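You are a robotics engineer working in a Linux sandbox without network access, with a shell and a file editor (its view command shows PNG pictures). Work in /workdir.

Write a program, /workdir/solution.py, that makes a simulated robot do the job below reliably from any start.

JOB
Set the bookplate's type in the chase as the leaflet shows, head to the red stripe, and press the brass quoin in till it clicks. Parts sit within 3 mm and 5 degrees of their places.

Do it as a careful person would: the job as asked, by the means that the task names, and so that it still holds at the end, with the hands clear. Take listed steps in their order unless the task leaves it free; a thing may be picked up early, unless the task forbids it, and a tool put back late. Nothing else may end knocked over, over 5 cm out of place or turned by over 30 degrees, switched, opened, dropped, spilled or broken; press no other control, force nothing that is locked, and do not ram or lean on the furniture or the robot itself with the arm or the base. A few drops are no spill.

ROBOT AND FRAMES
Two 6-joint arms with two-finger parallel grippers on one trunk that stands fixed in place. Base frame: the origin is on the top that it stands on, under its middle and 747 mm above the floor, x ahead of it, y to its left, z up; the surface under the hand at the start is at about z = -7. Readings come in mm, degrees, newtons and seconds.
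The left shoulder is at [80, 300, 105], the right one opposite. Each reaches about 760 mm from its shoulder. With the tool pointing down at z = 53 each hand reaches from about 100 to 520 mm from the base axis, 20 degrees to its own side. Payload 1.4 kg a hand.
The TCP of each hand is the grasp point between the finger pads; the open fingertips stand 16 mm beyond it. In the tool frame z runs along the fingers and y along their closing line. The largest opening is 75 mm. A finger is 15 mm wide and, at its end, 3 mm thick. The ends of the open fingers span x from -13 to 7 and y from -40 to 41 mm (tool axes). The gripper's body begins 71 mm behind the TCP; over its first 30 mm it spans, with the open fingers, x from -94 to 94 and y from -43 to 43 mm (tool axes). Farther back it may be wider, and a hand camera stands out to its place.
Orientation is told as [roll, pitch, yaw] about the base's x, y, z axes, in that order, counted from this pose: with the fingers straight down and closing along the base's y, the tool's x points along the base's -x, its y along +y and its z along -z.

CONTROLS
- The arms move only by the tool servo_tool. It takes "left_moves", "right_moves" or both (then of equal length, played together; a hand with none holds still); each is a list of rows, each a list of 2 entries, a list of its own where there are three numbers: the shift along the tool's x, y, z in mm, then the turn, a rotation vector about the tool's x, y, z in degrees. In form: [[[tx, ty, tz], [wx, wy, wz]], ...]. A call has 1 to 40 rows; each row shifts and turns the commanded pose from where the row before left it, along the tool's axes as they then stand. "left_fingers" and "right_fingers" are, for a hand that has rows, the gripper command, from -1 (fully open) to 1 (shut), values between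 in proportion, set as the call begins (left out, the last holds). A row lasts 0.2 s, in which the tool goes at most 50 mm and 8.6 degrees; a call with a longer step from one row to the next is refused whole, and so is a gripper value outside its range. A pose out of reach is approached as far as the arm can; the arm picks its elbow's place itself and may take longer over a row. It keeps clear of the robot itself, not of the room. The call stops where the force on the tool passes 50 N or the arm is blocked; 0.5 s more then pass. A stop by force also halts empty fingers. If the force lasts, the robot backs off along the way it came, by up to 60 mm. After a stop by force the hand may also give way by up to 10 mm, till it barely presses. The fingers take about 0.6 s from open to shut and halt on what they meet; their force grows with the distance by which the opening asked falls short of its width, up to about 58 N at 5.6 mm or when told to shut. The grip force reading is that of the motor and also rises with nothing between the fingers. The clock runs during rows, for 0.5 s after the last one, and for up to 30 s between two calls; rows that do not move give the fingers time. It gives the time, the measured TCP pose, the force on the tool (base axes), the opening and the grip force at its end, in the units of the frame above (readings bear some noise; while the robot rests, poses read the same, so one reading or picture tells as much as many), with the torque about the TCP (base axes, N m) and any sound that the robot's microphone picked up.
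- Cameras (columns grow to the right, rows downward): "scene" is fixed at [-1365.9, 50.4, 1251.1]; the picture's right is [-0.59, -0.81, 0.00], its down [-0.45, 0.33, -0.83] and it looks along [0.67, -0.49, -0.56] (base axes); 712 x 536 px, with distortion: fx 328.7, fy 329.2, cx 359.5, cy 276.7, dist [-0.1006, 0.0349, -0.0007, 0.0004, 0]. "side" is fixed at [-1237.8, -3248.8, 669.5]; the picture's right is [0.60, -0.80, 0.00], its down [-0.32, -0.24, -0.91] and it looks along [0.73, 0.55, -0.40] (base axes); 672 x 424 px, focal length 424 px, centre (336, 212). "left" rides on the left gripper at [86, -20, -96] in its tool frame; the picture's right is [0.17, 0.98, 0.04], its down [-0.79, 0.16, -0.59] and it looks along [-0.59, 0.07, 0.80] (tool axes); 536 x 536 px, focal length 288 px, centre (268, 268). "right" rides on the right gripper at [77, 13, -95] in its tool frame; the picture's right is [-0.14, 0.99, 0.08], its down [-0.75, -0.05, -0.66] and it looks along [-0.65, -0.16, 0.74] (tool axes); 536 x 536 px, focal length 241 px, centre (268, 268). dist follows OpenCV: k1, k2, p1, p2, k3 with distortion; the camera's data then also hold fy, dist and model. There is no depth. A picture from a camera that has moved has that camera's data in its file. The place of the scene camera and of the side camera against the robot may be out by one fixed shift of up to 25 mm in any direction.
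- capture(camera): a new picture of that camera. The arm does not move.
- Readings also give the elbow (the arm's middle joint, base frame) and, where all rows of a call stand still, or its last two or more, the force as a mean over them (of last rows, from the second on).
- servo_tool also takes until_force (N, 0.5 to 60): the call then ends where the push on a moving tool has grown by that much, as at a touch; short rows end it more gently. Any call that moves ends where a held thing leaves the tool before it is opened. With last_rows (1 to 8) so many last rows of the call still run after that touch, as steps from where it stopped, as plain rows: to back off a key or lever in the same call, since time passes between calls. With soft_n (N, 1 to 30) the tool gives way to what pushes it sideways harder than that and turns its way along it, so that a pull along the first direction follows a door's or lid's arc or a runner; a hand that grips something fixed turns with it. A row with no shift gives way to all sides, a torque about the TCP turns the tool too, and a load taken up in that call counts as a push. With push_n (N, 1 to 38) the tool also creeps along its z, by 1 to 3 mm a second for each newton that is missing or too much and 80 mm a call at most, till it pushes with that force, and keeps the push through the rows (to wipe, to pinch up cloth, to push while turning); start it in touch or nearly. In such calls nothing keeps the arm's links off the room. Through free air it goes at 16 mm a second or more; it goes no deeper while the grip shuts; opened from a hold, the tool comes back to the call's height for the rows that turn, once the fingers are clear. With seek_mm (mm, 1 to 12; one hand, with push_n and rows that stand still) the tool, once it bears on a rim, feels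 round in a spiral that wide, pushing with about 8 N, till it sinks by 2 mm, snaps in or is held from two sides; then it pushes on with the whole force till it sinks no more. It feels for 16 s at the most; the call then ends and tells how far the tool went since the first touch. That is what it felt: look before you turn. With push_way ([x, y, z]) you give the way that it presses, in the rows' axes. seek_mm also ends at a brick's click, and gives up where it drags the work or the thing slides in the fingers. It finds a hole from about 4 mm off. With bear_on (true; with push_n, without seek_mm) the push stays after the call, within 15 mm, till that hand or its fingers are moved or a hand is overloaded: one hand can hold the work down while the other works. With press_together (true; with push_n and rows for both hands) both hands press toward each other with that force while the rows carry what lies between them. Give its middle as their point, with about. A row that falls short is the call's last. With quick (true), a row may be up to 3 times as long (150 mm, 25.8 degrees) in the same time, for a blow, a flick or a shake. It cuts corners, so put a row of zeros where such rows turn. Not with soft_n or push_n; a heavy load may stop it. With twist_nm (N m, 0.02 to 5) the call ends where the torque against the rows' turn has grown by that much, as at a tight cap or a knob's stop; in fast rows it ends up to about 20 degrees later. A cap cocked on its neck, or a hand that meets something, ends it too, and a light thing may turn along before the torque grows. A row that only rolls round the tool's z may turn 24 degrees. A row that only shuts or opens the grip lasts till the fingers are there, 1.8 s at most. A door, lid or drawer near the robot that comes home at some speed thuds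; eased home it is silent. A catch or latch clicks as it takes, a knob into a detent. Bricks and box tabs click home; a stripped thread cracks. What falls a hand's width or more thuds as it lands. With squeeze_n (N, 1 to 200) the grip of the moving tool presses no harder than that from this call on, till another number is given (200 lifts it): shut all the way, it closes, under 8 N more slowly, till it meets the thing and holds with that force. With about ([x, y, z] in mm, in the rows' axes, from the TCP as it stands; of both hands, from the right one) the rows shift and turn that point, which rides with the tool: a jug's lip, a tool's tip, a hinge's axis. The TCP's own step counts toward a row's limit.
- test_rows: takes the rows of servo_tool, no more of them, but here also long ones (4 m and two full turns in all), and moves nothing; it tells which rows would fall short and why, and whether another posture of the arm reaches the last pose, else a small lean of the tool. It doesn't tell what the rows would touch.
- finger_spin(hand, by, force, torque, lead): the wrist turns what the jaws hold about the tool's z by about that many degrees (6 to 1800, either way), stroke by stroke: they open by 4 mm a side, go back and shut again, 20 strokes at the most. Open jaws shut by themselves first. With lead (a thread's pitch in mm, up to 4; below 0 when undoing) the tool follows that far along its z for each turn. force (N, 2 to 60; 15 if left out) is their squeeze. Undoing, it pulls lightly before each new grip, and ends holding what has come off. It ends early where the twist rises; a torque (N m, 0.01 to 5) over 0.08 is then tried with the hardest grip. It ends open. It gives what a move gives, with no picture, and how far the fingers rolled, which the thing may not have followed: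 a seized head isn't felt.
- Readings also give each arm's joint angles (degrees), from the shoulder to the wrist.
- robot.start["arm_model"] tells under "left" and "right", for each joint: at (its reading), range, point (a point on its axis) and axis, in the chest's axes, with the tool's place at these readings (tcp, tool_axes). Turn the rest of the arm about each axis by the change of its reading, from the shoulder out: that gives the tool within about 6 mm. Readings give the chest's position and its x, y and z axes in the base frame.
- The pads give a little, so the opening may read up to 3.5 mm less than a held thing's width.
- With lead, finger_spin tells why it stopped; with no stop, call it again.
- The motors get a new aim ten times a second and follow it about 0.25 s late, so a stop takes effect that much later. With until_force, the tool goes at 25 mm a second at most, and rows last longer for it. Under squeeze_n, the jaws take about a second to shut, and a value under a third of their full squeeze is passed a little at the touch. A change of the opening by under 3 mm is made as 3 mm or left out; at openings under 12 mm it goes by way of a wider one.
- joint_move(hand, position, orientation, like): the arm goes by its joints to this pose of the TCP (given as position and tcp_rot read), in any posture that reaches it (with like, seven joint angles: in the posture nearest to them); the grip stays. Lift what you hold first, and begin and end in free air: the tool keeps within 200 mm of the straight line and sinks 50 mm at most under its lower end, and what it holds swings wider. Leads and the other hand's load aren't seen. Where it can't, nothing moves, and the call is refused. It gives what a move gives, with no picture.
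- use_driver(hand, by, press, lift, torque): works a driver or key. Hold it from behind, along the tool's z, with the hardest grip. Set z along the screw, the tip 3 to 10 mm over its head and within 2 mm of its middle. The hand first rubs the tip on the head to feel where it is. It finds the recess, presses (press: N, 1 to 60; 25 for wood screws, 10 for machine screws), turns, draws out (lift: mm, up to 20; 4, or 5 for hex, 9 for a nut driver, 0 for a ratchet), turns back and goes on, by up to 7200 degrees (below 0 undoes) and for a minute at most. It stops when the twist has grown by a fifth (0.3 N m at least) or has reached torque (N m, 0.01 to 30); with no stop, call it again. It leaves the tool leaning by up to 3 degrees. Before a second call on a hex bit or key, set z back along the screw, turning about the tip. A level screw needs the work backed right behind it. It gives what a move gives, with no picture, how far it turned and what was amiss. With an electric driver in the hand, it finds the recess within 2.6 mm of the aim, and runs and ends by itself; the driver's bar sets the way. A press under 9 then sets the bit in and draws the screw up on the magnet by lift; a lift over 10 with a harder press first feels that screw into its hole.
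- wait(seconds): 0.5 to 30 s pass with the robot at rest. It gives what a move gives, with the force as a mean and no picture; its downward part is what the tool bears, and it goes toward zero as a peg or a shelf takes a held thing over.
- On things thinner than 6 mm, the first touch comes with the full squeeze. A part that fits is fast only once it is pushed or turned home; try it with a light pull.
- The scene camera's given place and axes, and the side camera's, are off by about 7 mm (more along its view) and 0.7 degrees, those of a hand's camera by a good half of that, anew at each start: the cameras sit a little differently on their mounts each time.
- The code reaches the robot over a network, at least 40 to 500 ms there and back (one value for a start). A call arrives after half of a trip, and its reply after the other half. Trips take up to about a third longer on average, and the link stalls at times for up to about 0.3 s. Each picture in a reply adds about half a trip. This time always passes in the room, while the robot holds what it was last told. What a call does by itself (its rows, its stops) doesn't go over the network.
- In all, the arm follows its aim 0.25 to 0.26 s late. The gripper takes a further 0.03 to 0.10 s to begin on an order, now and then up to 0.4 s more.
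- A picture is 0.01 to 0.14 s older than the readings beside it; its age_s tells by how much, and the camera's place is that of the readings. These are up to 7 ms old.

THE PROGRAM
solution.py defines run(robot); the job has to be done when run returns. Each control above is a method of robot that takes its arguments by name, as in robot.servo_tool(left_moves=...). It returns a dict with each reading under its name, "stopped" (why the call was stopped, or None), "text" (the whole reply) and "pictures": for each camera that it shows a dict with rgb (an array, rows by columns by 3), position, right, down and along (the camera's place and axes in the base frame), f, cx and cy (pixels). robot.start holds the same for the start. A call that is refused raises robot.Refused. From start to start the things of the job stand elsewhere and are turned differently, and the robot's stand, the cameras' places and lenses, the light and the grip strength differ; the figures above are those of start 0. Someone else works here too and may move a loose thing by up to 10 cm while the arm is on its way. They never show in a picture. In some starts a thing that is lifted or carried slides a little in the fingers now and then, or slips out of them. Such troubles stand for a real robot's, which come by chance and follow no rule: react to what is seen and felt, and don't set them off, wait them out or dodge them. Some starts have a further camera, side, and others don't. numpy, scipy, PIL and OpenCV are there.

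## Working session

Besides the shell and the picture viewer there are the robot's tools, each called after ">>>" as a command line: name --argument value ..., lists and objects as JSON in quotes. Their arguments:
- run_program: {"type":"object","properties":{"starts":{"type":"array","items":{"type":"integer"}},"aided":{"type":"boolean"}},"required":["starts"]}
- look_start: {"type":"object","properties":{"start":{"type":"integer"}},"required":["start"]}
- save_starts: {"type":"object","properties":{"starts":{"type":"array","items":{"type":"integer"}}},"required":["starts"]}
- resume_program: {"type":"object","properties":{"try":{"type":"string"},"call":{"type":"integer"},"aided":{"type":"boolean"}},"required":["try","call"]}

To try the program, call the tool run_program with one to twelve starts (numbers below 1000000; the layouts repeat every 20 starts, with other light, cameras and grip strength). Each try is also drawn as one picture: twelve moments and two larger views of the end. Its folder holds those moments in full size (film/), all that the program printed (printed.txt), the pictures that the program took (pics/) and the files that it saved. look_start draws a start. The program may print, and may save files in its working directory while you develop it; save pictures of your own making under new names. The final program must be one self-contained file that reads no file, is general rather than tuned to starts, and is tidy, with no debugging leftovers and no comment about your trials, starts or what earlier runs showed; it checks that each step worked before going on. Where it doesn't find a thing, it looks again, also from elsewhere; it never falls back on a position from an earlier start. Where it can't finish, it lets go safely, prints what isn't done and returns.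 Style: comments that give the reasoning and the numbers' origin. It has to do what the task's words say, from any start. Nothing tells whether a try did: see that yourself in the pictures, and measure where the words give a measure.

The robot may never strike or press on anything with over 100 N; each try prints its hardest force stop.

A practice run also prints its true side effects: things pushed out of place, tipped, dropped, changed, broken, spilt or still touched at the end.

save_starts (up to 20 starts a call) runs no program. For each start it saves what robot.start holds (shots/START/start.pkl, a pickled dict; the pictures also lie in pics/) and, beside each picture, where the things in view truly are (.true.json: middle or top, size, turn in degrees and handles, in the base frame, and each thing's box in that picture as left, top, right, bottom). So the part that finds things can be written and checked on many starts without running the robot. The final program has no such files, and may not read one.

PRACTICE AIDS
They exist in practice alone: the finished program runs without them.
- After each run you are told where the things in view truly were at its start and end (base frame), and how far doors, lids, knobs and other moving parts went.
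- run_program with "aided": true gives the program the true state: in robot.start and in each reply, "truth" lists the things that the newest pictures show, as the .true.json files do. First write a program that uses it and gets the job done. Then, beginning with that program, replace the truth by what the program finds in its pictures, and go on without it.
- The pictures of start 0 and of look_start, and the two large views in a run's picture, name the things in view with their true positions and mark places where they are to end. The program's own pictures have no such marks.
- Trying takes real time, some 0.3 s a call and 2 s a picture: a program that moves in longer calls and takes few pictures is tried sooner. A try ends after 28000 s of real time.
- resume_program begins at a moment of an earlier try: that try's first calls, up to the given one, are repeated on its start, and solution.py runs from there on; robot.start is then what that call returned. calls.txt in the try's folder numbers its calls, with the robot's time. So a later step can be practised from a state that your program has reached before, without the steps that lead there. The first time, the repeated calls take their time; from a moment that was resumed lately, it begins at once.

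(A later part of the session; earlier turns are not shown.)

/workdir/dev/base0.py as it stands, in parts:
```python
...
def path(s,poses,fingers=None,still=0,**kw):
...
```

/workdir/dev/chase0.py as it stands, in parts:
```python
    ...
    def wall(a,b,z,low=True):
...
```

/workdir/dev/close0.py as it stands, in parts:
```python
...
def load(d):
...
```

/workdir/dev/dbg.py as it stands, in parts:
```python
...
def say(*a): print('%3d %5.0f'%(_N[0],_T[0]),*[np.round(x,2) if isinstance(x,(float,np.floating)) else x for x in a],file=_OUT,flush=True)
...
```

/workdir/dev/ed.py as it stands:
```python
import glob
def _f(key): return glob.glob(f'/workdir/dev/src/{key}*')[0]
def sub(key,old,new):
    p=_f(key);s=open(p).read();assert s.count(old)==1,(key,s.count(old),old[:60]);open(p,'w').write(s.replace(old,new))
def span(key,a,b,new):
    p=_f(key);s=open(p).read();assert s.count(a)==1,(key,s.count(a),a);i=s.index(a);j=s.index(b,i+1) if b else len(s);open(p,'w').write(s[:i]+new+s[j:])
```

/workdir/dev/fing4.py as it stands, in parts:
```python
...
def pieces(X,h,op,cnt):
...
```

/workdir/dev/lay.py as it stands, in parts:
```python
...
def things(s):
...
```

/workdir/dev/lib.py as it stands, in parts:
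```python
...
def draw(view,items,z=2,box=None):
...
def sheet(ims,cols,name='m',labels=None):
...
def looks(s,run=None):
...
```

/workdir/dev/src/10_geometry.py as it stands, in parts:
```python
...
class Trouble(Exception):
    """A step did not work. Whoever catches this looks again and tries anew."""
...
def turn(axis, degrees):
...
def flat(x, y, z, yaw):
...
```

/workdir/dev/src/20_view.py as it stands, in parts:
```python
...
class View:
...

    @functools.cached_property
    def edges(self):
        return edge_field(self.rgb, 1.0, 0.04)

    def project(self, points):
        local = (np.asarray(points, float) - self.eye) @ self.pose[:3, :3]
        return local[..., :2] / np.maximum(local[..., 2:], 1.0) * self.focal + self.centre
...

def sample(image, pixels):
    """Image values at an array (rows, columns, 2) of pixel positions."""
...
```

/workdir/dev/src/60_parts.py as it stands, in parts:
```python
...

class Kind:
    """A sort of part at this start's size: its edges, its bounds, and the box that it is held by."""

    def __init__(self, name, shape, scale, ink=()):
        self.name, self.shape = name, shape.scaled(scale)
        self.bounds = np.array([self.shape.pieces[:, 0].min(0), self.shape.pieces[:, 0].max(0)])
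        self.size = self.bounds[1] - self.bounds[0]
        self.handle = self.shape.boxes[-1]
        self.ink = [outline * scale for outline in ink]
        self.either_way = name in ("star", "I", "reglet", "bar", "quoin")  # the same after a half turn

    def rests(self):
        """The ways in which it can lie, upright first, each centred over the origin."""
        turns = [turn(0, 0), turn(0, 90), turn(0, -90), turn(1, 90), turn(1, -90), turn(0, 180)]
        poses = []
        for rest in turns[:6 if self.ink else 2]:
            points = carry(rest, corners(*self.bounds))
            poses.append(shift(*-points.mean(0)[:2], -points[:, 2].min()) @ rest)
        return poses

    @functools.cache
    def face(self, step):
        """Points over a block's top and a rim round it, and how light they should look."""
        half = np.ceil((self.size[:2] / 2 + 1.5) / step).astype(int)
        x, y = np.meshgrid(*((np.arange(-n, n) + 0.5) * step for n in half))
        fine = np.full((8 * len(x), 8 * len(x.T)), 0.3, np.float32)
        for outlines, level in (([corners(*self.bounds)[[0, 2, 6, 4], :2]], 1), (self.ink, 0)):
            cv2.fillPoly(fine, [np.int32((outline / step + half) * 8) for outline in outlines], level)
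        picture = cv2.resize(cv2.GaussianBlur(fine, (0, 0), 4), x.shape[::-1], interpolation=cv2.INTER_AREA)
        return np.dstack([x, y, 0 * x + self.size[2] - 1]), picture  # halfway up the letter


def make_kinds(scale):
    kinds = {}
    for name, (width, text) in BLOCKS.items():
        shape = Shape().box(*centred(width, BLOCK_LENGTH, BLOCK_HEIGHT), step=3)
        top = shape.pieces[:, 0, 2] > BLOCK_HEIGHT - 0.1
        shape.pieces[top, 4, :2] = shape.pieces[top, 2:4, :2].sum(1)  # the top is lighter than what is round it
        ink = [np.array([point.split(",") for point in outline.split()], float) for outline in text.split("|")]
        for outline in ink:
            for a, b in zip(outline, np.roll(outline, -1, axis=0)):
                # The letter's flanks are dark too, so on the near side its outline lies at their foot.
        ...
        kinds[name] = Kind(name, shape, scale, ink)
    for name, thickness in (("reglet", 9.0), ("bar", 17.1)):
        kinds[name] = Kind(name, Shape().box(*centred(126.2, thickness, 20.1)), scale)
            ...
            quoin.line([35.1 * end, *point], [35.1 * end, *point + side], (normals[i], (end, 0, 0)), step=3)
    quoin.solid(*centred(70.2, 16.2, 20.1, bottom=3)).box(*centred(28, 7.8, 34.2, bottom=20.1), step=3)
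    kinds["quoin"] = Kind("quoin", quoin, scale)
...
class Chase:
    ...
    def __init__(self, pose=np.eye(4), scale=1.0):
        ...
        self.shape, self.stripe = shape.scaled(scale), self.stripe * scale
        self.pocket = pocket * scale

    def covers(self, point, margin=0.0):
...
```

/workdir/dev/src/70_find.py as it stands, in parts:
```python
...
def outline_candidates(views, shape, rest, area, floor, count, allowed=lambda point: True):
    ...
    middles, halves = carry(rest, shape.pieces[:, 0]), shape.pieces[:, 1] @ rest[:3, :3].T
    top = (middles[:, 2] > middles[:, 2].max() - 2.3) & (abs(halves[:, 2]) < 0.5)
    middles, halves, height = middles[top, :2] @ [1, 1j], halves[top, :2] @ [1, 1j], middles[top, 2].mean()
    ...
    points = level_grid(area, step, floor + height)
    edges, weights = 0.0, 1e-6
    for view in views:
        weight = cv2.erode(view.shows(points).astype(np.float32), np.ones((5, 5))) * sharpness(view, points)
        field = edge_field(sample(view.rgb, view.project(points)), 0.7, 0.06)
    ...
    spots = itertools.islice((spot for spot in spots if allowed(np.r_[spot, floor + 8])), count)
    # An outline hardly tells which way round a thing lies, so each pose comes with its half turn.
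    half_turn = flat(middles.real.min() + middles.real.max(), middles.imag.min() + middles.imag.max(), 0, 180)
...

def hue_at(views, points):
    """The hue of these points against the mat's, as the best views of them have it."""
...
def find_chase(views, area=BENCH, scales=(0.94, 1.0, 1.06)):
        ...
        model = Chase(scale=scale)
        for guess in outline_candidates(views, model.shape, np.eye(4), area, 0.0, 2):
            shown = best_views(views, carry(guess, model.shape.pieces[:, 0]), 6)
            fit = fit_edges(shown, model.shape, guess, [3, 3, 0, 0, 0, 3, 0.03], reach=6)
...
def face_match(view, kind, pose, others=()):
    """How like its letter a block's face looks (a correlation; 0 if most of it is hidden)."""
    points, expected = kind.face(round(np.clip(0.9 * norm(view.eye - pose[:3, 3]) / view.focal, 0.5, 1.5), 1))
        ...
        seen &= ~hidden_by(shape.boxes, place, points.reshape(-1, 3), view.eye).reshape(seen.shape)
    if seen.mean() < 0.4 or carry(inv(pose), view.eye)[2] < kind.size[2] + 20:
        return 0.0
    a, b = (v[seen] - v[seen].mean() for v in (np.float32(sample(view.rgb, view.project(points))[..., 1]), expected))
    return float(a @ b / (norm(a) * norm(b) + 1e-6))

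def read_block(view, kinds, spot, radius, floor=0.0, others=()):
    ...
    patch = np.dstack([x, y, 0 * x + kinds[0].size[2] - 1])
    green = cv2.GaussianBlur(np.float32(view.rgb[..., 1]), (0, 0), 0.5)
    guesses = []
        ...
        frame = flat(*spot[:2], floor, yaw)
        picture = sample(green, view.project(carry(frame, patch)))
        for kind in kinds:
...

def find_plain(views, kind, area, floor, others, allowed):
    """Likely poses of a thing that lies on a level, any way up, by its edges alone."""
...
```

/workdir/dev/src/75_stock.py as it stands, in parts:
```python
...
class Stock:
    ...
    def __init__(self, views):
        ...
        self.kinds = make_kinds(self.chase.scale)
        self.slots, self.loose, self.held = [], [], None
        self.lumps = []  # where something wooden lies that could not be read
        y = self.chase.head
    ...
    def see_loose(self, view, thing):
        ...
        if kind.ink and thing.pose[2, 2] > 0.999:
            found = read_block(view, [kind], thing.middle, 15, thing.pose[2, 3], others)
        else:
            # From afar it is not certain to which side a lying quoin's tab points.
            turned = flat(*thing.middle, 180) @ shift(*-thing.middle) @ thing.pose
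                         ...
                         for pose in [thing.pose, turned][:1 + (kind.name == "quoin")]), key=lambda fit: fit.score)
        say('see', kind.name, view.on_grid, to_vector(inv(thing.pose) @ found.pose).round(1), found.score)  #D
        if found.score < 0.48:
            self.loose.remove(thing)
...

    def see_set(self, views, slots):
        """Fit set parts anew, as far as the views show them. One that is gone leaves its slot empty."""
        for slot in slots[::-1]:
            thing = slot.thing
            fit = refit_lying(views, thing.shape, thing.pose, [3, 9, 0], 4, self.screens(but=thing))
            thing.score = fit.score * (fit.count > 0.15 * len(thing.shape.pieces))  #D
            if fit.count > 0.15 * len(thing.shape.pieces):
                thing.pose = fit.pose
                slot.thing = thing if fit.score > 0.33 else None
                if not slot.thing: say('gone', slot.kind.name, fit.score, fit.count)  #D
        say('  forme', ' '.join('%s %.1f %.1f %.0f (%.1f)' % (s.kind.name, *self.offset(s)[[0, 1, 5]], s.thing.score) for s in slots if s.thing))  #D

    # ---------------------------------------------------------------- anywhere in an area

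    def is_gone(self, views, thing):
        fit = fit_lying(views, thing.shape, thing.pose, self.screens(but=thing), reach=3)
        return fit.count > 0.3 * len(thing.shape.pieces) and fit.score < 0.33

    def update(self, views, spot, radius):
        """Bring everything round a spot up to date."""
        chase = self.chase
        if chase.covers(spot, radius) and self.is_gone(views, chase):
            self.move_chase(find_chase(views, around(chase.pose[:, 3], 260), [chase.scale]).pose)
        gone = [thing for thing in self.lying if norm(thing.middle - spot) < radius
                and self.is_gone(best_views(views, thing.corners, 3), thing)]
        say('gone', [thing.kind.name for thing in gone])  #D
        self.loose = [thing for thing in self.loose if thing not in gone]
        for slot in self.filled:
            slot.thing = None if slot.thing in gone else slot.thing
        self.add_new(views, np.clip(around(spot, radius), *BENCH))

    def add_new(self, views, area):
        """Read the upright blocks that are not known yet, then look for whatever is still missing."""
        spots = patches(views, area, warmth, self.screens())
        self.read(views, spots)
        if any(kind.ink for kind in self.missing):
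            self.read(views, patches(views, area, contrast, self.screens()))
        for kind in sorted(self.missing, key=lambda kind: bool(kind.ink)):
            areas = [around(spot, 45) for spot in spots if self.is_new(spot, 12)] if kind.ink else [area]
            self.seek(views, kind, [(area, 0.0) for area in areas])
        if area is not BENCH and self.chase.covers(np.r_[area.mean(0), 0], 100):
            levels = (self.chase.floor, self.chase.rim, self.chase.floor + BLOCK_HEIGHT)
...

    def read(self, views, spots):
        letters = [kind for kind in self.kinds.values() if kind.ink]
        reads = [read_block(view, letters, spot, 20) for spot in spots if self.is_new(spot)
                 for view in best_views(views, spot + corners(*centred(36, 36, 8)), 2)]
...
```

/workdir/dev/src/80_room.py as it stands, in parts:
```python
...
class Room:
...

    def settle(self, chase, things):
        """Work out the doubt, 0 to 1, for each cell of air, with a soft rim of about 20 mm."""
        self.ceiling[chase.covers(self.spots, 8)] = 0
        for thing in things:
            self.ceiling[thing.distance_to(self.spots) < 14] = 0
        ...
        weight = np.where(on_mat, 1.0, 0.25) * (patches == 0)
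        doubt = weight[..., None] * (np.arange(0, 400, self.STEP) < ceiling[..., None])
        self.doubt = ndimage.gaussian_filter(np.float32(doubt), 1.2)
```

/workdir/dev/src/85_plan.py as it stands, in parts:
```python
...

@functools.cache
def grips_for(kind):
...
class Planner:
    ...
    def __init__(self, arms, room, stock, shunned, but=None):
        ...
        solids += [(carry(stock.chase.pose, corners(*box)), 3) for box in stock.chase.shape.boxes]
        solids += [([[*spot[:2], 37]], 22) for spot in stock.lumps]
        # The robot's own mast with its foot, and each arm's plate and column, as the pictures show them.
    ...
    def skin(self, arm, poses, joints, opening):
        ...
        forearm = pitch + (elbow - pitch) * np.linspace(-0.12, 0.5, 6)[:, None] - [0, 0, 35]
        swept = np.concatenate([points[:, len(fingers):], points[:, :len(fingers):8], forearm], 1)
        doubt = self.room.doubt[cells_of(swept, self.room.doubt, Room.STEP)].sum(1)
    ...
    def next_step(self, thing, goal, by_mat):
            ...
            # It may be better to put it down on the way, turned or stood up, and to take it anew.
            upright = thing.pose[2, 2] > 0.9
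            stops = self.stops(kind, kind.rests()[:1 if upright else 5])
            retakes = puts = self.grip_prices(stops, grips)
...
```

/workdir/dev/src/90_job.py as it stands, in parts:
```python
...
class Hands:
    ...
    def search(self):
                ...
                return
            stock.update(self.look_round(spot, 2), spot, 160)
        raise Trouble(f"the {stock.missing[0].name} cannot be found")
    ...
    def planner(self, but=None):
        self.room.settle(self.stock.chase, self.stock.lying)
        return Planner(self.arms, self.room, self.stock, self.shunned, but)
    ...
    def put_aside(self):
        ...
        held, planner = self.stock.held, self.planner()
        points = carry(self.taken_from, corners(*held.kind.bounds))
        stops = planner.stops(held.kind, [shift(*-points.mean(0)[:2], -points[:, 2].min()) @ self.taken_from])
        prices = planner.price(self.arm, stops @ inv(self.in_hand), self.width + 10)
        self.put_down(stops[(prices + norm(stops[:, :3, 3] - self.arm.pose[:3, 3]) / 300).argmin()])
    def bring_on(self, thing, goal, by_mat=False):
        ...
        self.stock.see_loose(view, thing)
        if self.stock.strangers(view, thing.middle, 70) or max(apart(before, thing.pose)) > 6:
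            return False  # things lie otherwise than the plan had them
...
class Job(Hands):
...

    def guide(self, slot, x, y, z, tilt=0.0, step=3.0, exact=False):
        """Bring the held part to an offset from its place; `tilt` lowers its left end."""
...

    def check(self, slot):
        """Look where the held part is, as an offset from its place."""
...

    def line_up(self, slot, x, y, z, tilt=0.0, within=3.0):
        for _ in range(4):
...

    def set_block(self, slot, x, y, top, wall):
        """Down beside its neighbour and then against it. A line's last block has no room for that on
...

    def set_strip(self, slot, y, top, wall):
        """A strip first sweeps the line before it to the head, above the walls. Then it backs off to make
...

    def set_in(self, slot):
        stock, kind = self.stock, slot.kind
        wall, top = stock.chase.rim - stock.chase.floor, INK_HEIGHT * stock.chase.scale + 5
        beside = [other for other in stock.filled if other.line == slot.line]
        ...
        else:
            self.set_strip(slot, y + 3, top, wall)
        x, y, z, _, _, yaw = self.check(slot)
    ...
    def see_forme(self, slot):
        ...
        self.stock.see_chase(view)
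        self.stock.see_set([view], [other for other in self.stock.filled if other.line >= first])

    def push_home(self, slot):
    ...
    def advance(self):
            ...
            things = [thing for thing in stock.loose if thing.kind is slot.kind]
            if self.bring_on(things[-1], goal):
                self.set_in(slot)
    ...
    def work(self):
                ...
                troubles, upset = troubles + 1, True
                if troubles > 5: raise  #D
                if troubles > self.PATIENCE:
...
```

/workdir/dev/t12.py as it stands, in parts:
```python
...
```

View /workdir/pics/m.png

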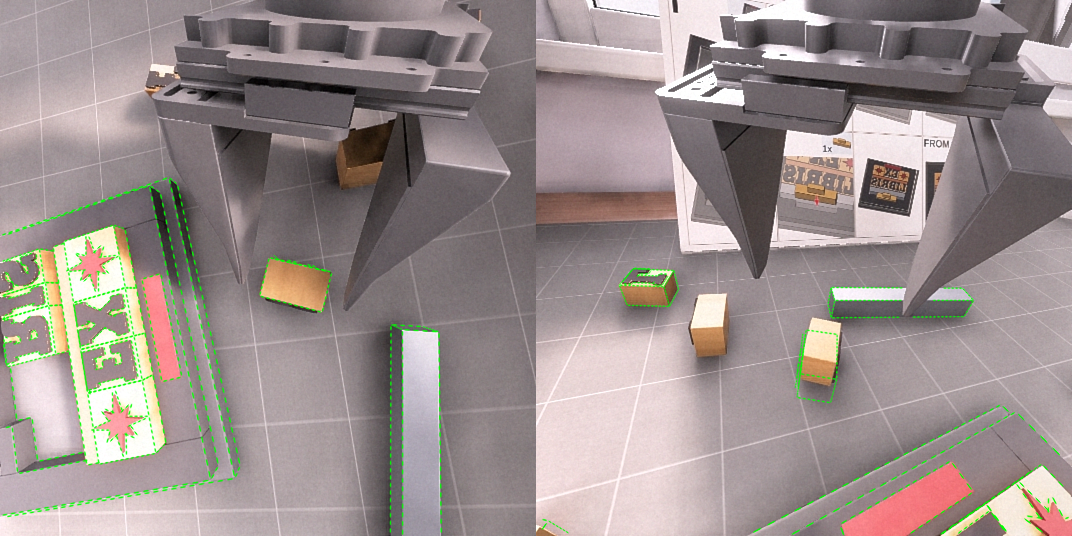

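```bash
cd /workdir/dev; cat > /tmp/a.py <<'E'
import sys;sys.path.insert(0,'/workdir/dev')
from lib import *
L=looks(103)
for e in L:
    if e['n'] in (37,286,304,316): print(e['n'],[l[:2].round() for l in e['lumps'] if l[0]<520])
e=[e for e in L if e['n']==304][0];tool=shift(z=-24)@e['pose']@inv(e['mount']);f,b=hand_points(52);P=carry(tool,np.r_[f,b]);d=norm(P[:,:2]-[412,78]);print(np.c_[P,d][d<45].round())
E
python3 /tmp/a.py
```

```text
286 [array([393.,  68.]), array([ 510., -280.]), array([ 360., -580.]), array([ 129., -565.])]
304 [array([393.,  68.]), array([ 510., -280.]), array([ 360., -580.]), array([ 129., -565.])]
316 [array([ 510., -280.]), array([ 360., -580.]), array([ 129., -565.]), array([395.,  72.])]
[[391.  44.  28.  39.]
 [405.  36.  27.  42.]
 [428.  58.  32.  26.]
 [415.  35.  52.  43.]
 [396. 103.  25.  30.]
 [443.  93.  23.  35.]
 [404. 117.  23.  40.]
 [430.  70.  44.  19.]
 [439.  86.  68.  28.]
 [390.  93.  44.  27.]
 [399. 109.  68.  33.]
 [415.  46.  65.  32.]
 [425.  61.  89.  21.]
 [376.  69.  65.  37.]
 [385.  85.  89.  28.]
 [411.  38. 109.  40.]
 [371.  61. 109.  44.]
 [416.  82. 129.   6.]
 [432. 108. 169.  36.]]
```

```bash
cd /workdir/dev; python3 w.py 3 75 2 112/quoin 370@372o 372o 389@391o 391o 402o 430o
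```

```text
(no output)
```

View /workdir/pics/m.png

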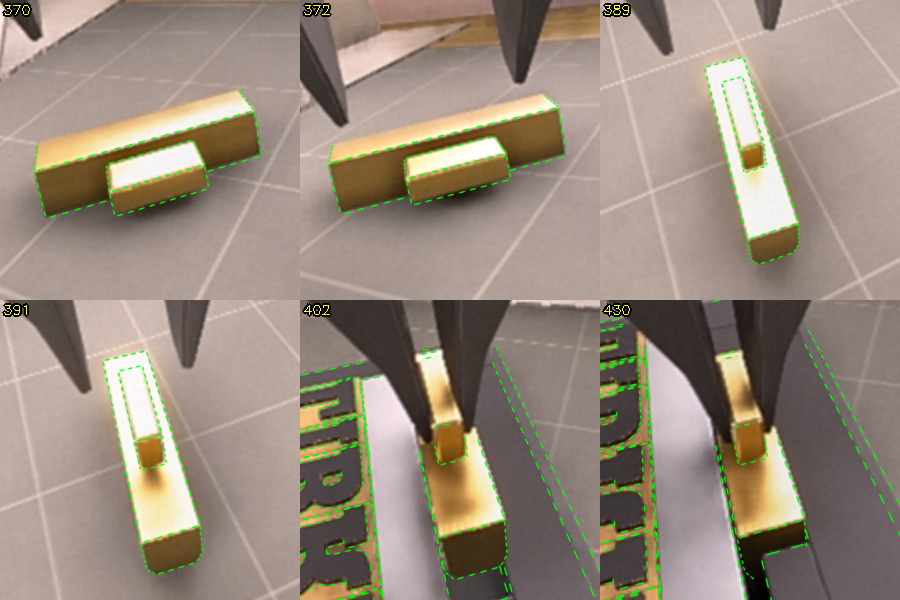

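```bash
cd /workdir/dev; cat > /tmp/e.py <<'E'
import sys;sys.path.insert(0,'/workdir/dev')
from ed import *
# ---- parts
span('60','class Kind:','    @functools.cache','''class Kind:
    """A sort of part at this start's size: its edges with and without the letter, its bounds, and the
    box that it is held by."""

    def __init__(self, name, body, scale, ink=()):
        shape = copy.copy(body)
        for outline in ink:
            for a, b in zip(outline, np.roll(outline, -1, axis=0)):
                # The letter's flanks are dark too, so on the near side its outline lies at their foot.
                inward = np.array([b[1] - a[1], a[0] - b[0], 0]) / norm(b - a)
                for height, facing in ((BLOCK_HEIGHT, -inward), (INK_HEIGHT, inward + [0, 0, 0.2])):
                    shape.line([*a, height], [*b, height], (facing, facing), inward, step=3)
        self.name, self.body, self.shape = name, body.scaled(scale), shape.scaled(scale)
        self.bounds = np.array([self.shape.pieces[:, 0].min(0), self.shape.pieces[:, 0].max(0)])
        self.size = self.bounds[1] - self.bounds[0]
        self.handle = self.shape.boxes[-1]
        self.ink = [outline * scale for outline in ink]
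        self.either_way = name in ("star", "I", "reglet", "bar", "quoin")  # the same after a half turn

    def seated(self, pose):
        """Turned as in this pose, but centred over the origin and resting on z = 0."""
        points = carry(pose, corners(*self.bounds))
        return shift(*-points.mean(0)[:2], -points[:, 2].min()) @ pose

    def rests(self):
        """The ways in which it can lie, upright first; the others are half turns of these."""
        return [self.seated(pose) for pose in (np.eye(4), turn(0, 90), turn(1, 90))[:3 if self.ink else 2]]

    def half_turns(self, pose):
        """This pose, and those with the same outline in which the letter or the tab points another way."""
        middle = shift(z=self.handle[1, 2] / 2)
        axes = (0, 1, 2) if self.ink else (1,) if self.name == "quoin" else ()
        poses = [pose] + [pose @ middle @ turn(axis, 180) @ inv(middle) for axis in axes]
        lowest = [carry(way, corners(*self.bounds))[:, 2].min() for way in poses]
        return [shift(z=lowest[0] - low) @ way for way, low in zip(poses, lowest)]

''')
span('60','''        shape = Shape().box(*centred(width, BLOCK_LENGTH''','''    for name, thickness in''','''        ink = [np.array([point.split(",") for point in outline.split()], float) for outline in text.split("|")]
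        kinds[name] = Kind(name, Shape().box(*centred(width, BLOCK_LENGTH, BLOCK_HEIGHT), step=3), scale, ink)
''')
sub('60','''        shape = copy.copy(body)
''','''        shape = copy.deepcopy(body)
        top = (shape.pieces[:, 0, 2] > BLOCK_HEIGHT - 0.1) & bool(ink)
        shape.pieces[top, 4, :2] = shape.pieces[top, 2:4, :2].sum(1)  # a block's top is lighter than what is round it
''')
sub('85','kind.rests()[:1 if upright else 5])','[kind.seated(way) for way in rests])')
sub('85','''            upright = thing.pose[2, 2] > 0.9
''','''            rests = [np.eye(4)]
            if kind.ink and thing.pose[2, 2] < 0.9:
                rests += [turn(axis, angle) for axis in (0, 1) for angle in (90, -90)]
            elif thing.pose[2, 2] < 0.9:
                rests += [turn(0, 90)]
''')
sub('90','''        points = carry(self.taken_from, corners(*held.kind.bounds))
        stops = planner.stops(held.kind, [shift(*-points.mean(0)[:2], -points[:, 2].min()) @ self.taken_from])
''','''        stops = planner.stops(held.kind, [held.kind.seated(self.taken_from)])
''')
# ---- find
sub('20','''    def project(self, points):''','''    @functools.cached_property
    def yellow(self):
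        """High on bare wood and low on both the black and the red ink, even where that gleams."""
        return self.rgb @ np.float32([0, 1, -0.5])

    def project(self, points):''')
span('70','''    # An outline hardly tells''','''def hue_at''','''    return [flat(*spot, floor, best_yaw[tuple(np.int32((spot - area[0]) / step + 0.5))]) @ rest for spot in spots]


''')
sub('70','''        for guess in outline_candidates(views, model.shape, np.eye(4), area, 0.0, 2):
''','''        guesses = outline_candidates(views, model.shape, np.eye(4), area, 0.0, 2)
        for guess in guesses + [guess @ turn(2, 180) for guess in guesses]:
''')
sub('70','''    a, b = (v[seen] - v[seen].mean() for v in (np.float32(sample(view.rgb, view.project(points))[..., 1]), expected))
    return float(a @ b / (norm(a) * norm(b) + 1e-6))''','''    found, expected = sample(view.yellow, view.project(points))[seen], expected[seen]
    faint = 0.05 * found.mean() + 1  # a pattern as faint as the mat's ruling does not count
    return float(np.cov(found, expected)[0, 1] / (np.hypot(found.std(), faint) * expected.std() + 1e-6))''')
sub('70','green = cv2.GaussianBlur(np.float32(view.rgb[..., 1]), (0, 0), 0.5)','image = cv2.GaussianBlur(view.yellow, (0, 0), 0.5)')
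sub('70','sample(green,','sample(image,')
sub('70','''a correlation; 0 if most of it is hidden''','''a correlation; 0 if it is hidden or turned away''')
sub('70','carry(inv(pose), view.eye)[2] < kind.size[2] + 20:','(view.eye - points[0, 0]) @ pose[:3, 2] < 0.2 * norm(view.eye - points[0, 0]):')
span('70','def find_plain(',None,'''def best_way(views, kind, guess, others):
    """A lying part, fitted by its body's edges from a guess and from that guess's half turns.
    Where a block's face is in view, its letter has to bear the pose out."""
    found = []
    for pose in kind.half_turns(guess):
        fit = fit_lying(views, kind.body, pose, others)
        faces = [match - 0.4 for view in views if kind.ink and (match := face_match(view, kind, fit.pose, others))]
        score = fit.score * fit.count / (fit.count + 15) + 0.3 * np.mean(faces or 0)
        found.append(Thing(kind, fit.pose, score + 0.02 * (pose is guess)))
        if fit.score < 0.3:
            break
    return max(found, key=lambda thing: thing.score)


def find_plain(views, kind, area, floor, others, allowed):
    """Likely poses of a part that lies on a level, any way up."""
    count = int(np.clip(np.ptp(area, axis=0).max() / 40, 2, 25))
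    return [best_way(best_views(views, carry(guess, corners(*kind.bounds)), 4), kind, guess, others)
            for rest in kind.rests() for guess in outline_candidates(views, kind.body, rest, area, floor, count, allowed)]


''')
sub('70','top = (middles[:, 2] > middles[:, 2].max() - 2.3) & (abs(halves[:, 2]) < 0.5)','top = middles[:, 2] > middles[:, 2].max() - 1.1')
sub('70','''    for view in views:
        weight = cv2.erode(''','''    for view in views if step > 1 else best_views(views, points[::8, ::8].reshape(-1, 3), 5):
        weight = cv2.erode(''')
sub('70','edges, weights = 0.0, 1e-6','edges, weights = np.zeros(points.shape[:2]), 1e-6')
# ---- stock
span('75','''            # From afar it is not certain''','''        say('see',''','''            found = best_way([view], kind, refit_lying([view], kind.body, thing.pose, 10, 8, others).pose, others)
''')
span('75','''    def see_set(self''','''    def read(self''','''    def see_set(self, views, slots):
        """Fit set parts anew, as far as the views show them. Gives the slots whose parts are not there."""
        astray = []
        for slot in slots[::-1]:
            thing = slot.thing
            fit = refit_lying(views, thing.shape, thing.pose, [3, 9, 0], 4, self.screens(but=thing))
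            thing.score = fit.score * (fit.count > 0.15 * len(thing.shape.pieces))  #D
            if fit.count > 0.15 * len(thing.shape.pieces):
                if fit.score > 0.3:
                    thing.pose = fit.pose
                else:
                    astray.append(slot)
        say('  forme', ' '.join('%s %.1f %.1f %.0f (%.1f)' % (s.kind.name, *self.offset(s)[[0, 1, 5]], s.thing.score) for s in slots if s.thing))  #D
        return astray

    # ---------------------------------------------------------------- anywhere in an area

    def is_gone(self, views, thing, shape):
        fit = fit_lying(views, shape, thing.pose, self.screens(but=thing), reach=3)
        return fit.count > 0.3 * len(shape.pieces) and fit.score < 0.35

    def update(self, views, spot, radius):
        """Bring everything round a spot up to date."""
        chase, area = self.chase, np.clip(around(spot, radius), *BENCH)
        if chase.covers(spot, radius) and self.is_gone(views, chase, chase.shape):
            self.move_chase(find_chase(views, around(chase.pose[:, 3], 260), [chase.scale]).pose)
        gone = [thing for thing in self.loose if norm(thing.middle - spot) < radius
                and self.is_gone(best_views(views, thing.corners, 3), thing, thing.kind.body)]
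        say('gone', [thing.kind.name for thing in gone])  #D
        self.loose = [thing for thing in self.loose if thing not in gone]
        places = []
        if chase.covers(spot, 60):
            for slot in self.see_set(best_views(views, carry(chase.pose, chase.stripe), 3), self.filled):
                slot.thing = None
            places = [(around(chase.pose[:, 3], 130), level) for level in (chase.floor, chase.rim, chase.type_top)]
        self.add_new(views, area, places)
        for slot, thing in itertools.product(self.slots, self.loose):
            if not slot.thing and thing.kind is slot.kind and (abs(self.offset(slot, thing.pose)) < [3, 12, 3, 5, 5, 5]).all():
                self.loose.remove(thing)
                slot.thing = thing

    def add_new(self, views, area, places=()):
        """Read the upright blocks that are not known yet, then look for whatever is still missing:
        on the mat, and in the further `places` (area, level)."""
        spots = patches(views, area, warmth, self.screens())
        self.read(views, spots)
        if any(kind.ink for kind in self.missing):
            self.read(views, patches(views, area, contrast, self.screens()))
        spare = [self.kinds[name] for name in "FP" if all(thing.kind.name != name for thing in self.loose)]
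        for kind in sorted(self.missing, key=lambda kind: bool(kind.ink)) + spare:
            areas = [around(spot, 50) for spot in spots if self.is_new(spot, 12)] if kind.ink else [area]
            self.seek(views, kind, [(area, 0.0) for area in areas] + list(places) * (kind not in spare))
        self.lumps = [spot for spot in self.lumps if (np.clip(spot[:2], *area) != spot[:2]).any()]
        self.lumps += [spot for spot in spots if self.is_new(spot, 12)]
        say('stock', self.chase.scale, ' '.join('%s:%.2f%s' % (b.kind.name, b.score, '' if b.pose[2, 2] > .9 else '~') for b in self.loose if b.score < .8 or b.pose[2, 2] < .9), 'missing', [k.name for k in self.missing], 'lumps', len(self.lumps))  #D

''')
sub('60','''        self.pocket = pocket * scale
''','''        self.type_top = (floor + INK_HEIGHT) * scale
''')
sub('85','([[*spot[:2], 37]], 22)','([[*spot[:2], 37]], 26)')
# ---- job
span('90','''    def guide(self, slot''','''    def check(self''','''    def guide(self, slot, x, y, z, tilt=0.0, roll=0.0, step=3.0, slack=14.0, exact=False):
        """Bring the held part to an offset from its place. `tilt` lowers its left end, `roll` its foot side."""
        goal = self.stock.chase.pose @ shift(*slot.place + [x, y, z]) @ turn(1, -tilt) @ turn(0, roll)
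        self.steer(self.in_hand, goal, step=step, slack=slack, exact=exact)

''')
span('90','''    def line_up(self''','''    def set_block(''','''    def line_up(self, slot, x, y, z, tilt=0.0, roll=0.0, within=3.0):
        for _ in range(3):
            self.guide(slot, x, y, z, tilt, roll, step=6, exact=within < 2)
            if norm((self.check(slot)[:3] - [x, y, z]) * [1, 1, 0.5]) < within:
                return

''')
span('90','''    def set_strip(''','''    def set_in(''','''    def dip_in(self, slot, y, wall, tilt, roll=0.0):
        """A long part has a millimetre to spare at each end, less than the arm can be sure of. So it dips
        its left end in, feels the left wall with it, and comes down level along that."""
        level = wall + slot.kind.size[1] / 2 * np.sin(np.radians(roll))
        self.guide(slot, 3, y, level + 0.5, tilt, roll)
        self.guide(slot, -3.5, y, level + 0.5, tilt, roll)
        self.guide(slot, -3, y, level - 4, 0, roll)
        self.check(slot)  #D

    def set_strip(self, slot, ahead, y, top, wall):
        """Above the walls a strip first sweeps the line before it to the head. Then it backs off, since
        a finger needs 3 to 5 mm there. The bar has only 5.5 mm to the shoulders: it enters leaning
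        back, which keeps the finger off the type, and then slides down along them."""
        self.line_up(slot, 0, y, top)
        self.guide(slot, 0, y, wall + 4, step=5)
        self.guide(slot, 0, 3, wall + 4, step=2)
        for other in ahead:
            other.thing.pose = self.stock.chase.pose @ shift(*other.place)
        y, roll = (-3.2, 10) if slot.kind.name == "bar" else (-7, 0)
        self.guide(slot, 0, y, wall + 4)
        self.line_up(slot, 3, y, wall + 9, 4, roll, within=1.8)
        self.dip_in(slot, y, wall, 4, roll)
        self.guide(slot, -2, -7.5, wall - 3, 0, roll)
        self.guide(slot, -1, -7.5, wall - 5)
        self.guide(slot, -1, -7, -3)

    def set_quoin(self, slot, top, wall):
        """Its tapered foot finds the way between bar and wall. It is then pressed harder and harder,
        by aiming deeper and deeper, till it is heard; the last depth makes about 40 N."""
        y = (self.stock.offset(self.stock.slots[-2])[1] - 1.5) / 2  # the middle of the pocket, which is 1.5 mm wider
        self.arm.heard = ""
        self.line_up(slot, 3, y, top, 6, within=1.2)
        self.dip_in(slot, y, wall, 6)
        self.guide(slot, -1, y, 2)
        for depth in (5, 10, 15, 20, 24):
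            z = self.check(slot)[2]
            if z > wall - 3 and depth > 10:
                break
            self.guide(slot, -0.5, y, z - depth, step=2, slack=32)
            say('  press', depth, self.arm.robot.last[self.arm.side + '_ft_force'], 'snap' in self.arm.heard)  #D
            if "snap" in self.arm.heard or "click" in self.arm.heard:
                return self.guide(slot, -0.5, y, -2)
        raise Trouble("the quoin did not click")

''')
sub('90','self.set_strip(slot, y + 3, top, wall)','self.set_strip(slot, ahead, y + 3, top, wall)')
sub('90','stock.chase.rim - stock.chase.floor, INK_HEIGHT * stock.chase.scale + 5','stock.chase.rim - stock.chase.floor, stock.chase.type_top - stock.chase.floor + 5')
sub('90','''        self.stock.see_set([view], [other for other in self.stock.filled if other.line >= first])
''','''        if astray := self.stock.see_set([view], [other for other in self.stock.filled if other.line >= first]):
            raise Trouble(f"the {astray[0].kind.name} does not stand as it was set")
''')
sub('90','''            stock.update(self.look_round(spot, 2), spot, 160)''','''            if views := self.look_round(spot, 2):
                stock.update(views, spot, 160)''')
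sub('90','if troubles > 5: raise  #D','if troubles > 3: raise  #D')
E
python3 /tmp/e.py; python3 t12.py
```

```text
stock 0.9302721314006087 star:0.78 quoin:0.55~ F:0.57~ missing [] lumps 15
101 29 [('reglet', 1, 8), ('bar', 1, 7), ('quoin', 0, 18)]
stock 0.98104996159004 quoin:0.67~ F:0.83~ missing [] lumps 8
102 18 [('reglet', 1, 7), ('bar', 1, 8), ('quoin', 0, 8)]
stock 1.0512670633753853 quoin:0.82~ P:0.75~ missing [] lumps 9
103 21 [('reglet', 1, 14), ('bar', 1, 15), ('quoin', 0, 14)]
stock 1.0426512910647943 P:0.75 quoin:0.79~ missing [] lumps 10
104 15 [('reglet', 1, 2), ('bar', 1, 4), ('quoin', 0, 4)]
stock 0.9230578796493142 P:0.78 quoin:0.57~ missing [] lumps 8
106 18 [('reglet', 1, 2), ('bar', 1, 3), ('quoin', 0, 14)]
stock 0.9875263966581583 quoin:0.70~ missing [] lumps 11
110 15 [('reglet', 1, 9), ('bar', 1, 9), ('quoin', 0, 10)]
stock 0.9280140136927444 bar:0.75 quoin:0.62~ F:0.55 missing [] lumps 7
112 17 [('reglet', 1, 14), ('bar', 1, 11), ('quoin', 0, 13)]
stock 1.0631261723244756 reglet:0.79 bar:0.75 quoin:0.71~ I:0.76 missing [] lumps 13
115 33 [('reglet', 1, 8), ('bar', 1, 11), ('quoin', 0, 12)]
stock 0.9389683144205593 star:0.76 missing ['quoin'] lumps 9
116 25 [('reglet', 1, 3), ('bar', 1, 3)]
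stock 1.0595312275169426 quoin:0.80~ P:0.54~ missing [] lumps 16
117 30 [('reglet', 1, 7), ('bar', 1, 6), ('quoin', 0, 7)]
```

```bash
cd /workdir/dev; python3 - <<'E'
from ed import *
sub('60','middle = shift(z=self.handle[1, 2] / 2)','middle = shift(*self.body.boxes[0].mean(0))')
sub('60','quoin.solid(*centred(70.2, 16.2, 20.1, bottom=3))','quoin.solid(*centred(70.2, 16.2, 20.1, bottom=4))')
sub('70','if fit.score < 0.3:\n            break','if fit.score < 0.3 and kind.ink:\n            break')
E
cat > /tmp/a.py <<'E'
import sys;sys.path.insert(0,'/workdir/dev')
from lib import *
D=pickle.load(open('surv.pkl','rb'));IM=[];N=[]
for s,(arms,S,T) in D.items():
    V=[v for W in S for v in W if v.on_grid];sc=[x for x in T if 'chase' in x['name']][0]['size'][0]/187.6
    for n in 'fp':
        x=[x for x in T if f'letter {n}' in x['name']][0];print(s,n,(np.array(x['size'])/sc).round(1),end=' | ');c=np.r_[x['centre'][:2],15]
        v=best_views(V,c+corners(*centred(36,36,8)),1)[0];IM.append(draw(v,[],2,(v.project(c),40)));N.append(f'{s}{n}')
    print()
sheet(IM,7,labels=N)
E
python3 /tmp/a.py
```

```text
101 f [20.4 35.4 25.7] | 101 p [31.1 35.4 22.5] | 
102 f [19.4 34.7 23.4] | 102 p [31.6 35.7 25.5] | 
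103 f [18.  32.2 22.7] | 103 p [29.4 33.2 21.8] | 
104 f [20.1 35.4 23.9] | 104 p [28.7 32.5 21.1] | 
106 f [21.6 37.7 24.8] | 106 p [31.3 35.6 25.9] | 
110 f [21.2 36.3 23.2] | 110 p [31.3 35.3 22.2] | 
112 f [22.5 38.6 24.7] | 112 p [30.  34.3 23.6] | 
115 f [16.9 30.  19.7] | 115 p [29.1 32.8 21.6] | 
116 f [20.3 34.1 25.6] | 116 p [32.  36.2 24.5] | 
117 f [17.  30.2 23.6] | 117 p [26.4 29.2 20.7] | 
```

View /workdir/pics/m.png

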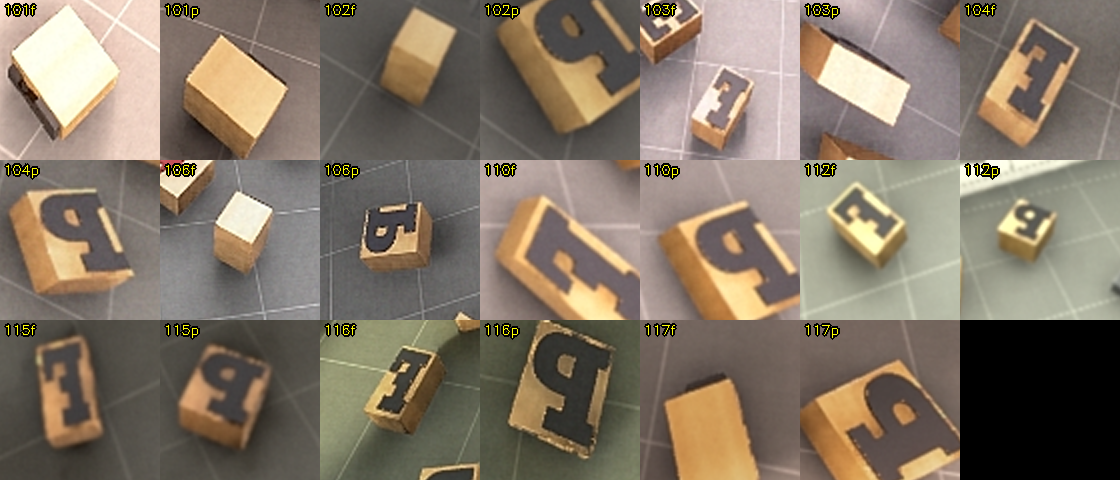

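```bash
cd /workdir/dev; python3 - <<'E'
from ed import *
span('60','def make_kinds(scale):','    for name, thickness in','''def make_block(name, scale):
    width, text = BLOCKS[name]
    ink = [np.array([point.split(",") for point in outline.split()], float) for outline in text.split("|")]
    return Kind(name, Shape().box(*centred(width, BLOCK_LENGTH, BLOCK_HEIGHT), step=3), scale, ink)


def make_kinds(scale):
    kinds = {name: make_block(name, scale) for name in BLOCKS}
''')
sub('75','''        self.slots, self.loose, self.held = [], [], None
''','''        # The spare letters vary in size by themselves.
        self.letters = [self.kinds[name] for name in BLOCKS]
        self.letters += [make_block(name, size * self.chase.scale) for name in "FP" for size in (0.9, 1.1)]
        self.slots, self.loose, self.held = [], [], None
''')
sub('75','''        letters = [kind for kind in self.kinds.values() if kind.ink]
        reads = [read_block(view, letters,''','''        reads = [read_block(view, self.letters,''')
span('75','        spare = [self.kinds','        self.lumps = [spot for spot in self.lumps','''        for kind in sorted(self.missing, key=lambda kind: bool(kind.ink)):
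            areas = [around(spot, 50) for spot in spots if self.is_new(spot, 12)] if kind.ink else [area]
            self.seek(views, kind, [(area, 0.0) for area in areas] + list(places))
''')
sub('75','found = read_block(view, [kind], thing.middle, 15','found = read_block(view, self.letters, thing.middle, 15')
sub('75','if found.score < 0.48:','if found.score < 0.48 or found.kind is not kind:')
sub('80','def settle(self, chase, things):','def settle(self, stock):')
sub('80','''chase.covers(self.spots, 8)] = 0
        for thing in things:''','''stock.chase.covers(self.spots, 8)] = 0
        for thing in stock.lying:''')
sub('80','''        doubt = weight[..., None]''','''        for lump in stock.lumps:  # often only one flank of it was seen
            near = norm(self.spots - lump) < 35
            weight[near], ceiling[near] = 1.0, np.maximum(ceiling[near], 45)
        doubt = weight[..., None]''')
sub('85','([[*spot[:2], 37]], 26)','([[*spot[:2], 37]], 20)')
sub('85','points[:, :len(fingers):8]','points[:, 1:len(fingers):8]')
sub('90','self.room.settle(self.stock.chase, self.stock.lying)','self.room.settle(self.stock)')
sub('90','self.bring_on(things[-1], goal)','self.bring_on(max(things, key=lambda thing: thing.score), goal)')
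sub('90','strangers(view, thing.middle, 70)','strangers(view, thing.middle, 100)')
E
cat > /tmp/a.py <<'E'
import sys;sys.path.insert(0,'/workdir/dev')
from lib import *
D=pickle.load(open('surv.pkl','rb'))
for s,(arms,S,T) in D.items():
    V=[v for W in S for v in W if v.on_grid];sc=[x for x in T if 'chase' in x['name']][0]['size'][0]/187.6
    letters=[make_block(n,sc) for n in BLOCKS]+[make_block(n,sc*k) for n in 'FP' for k in (.9,1.1)];out=[];n=0
    for spot in patches(V,BENCH,warmth,[]):
        R=[read_block(v,letters,spot,20) for v in best_views(V,spot+corners(*centred(36,36,8)),2)]
        if not R: continue
        b=max(R,key=lambda b:b.score);x=min(T,key=lambda x:norm(b.middle[:2]-x['centre'][:2]));nm=x['name'].replace('letter ','').split()[0] if norm(b.middle[:2]-x['centre'][:2])<30 else '-'
        ok=nm==b.kind.name.lower();n+=ok and nm not in 'fp'
        if (ok and b.score<.82) or (not ok and (b.score>.6 or nm in 'star e x l i b r s'.split())): out.append('%s>%s %.2f'%(nm,b.kind.name,b.score))
    print(s,n,out)
E
python3 /tmp/a.py
```

```text
101 10 ['p>P 0.51', 'star>star 0.78', 'f>F 0.49']
102 10 ['p>P 0.82']
103 10 ['p>P 0.52']
104 10 ['s>S 0.81', 'p>P 0.82', '->P 0.63']
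106 10 ['f>F 0.48']
110 10 ['->F 0.66']
112 10 []
115 10 ['i>I 0.70', 'l>L 0.81', 'p>P 0.80', '->P 0.62']
116 9 []
117 10 ['b>B 0.81', '->I 0.67']
```

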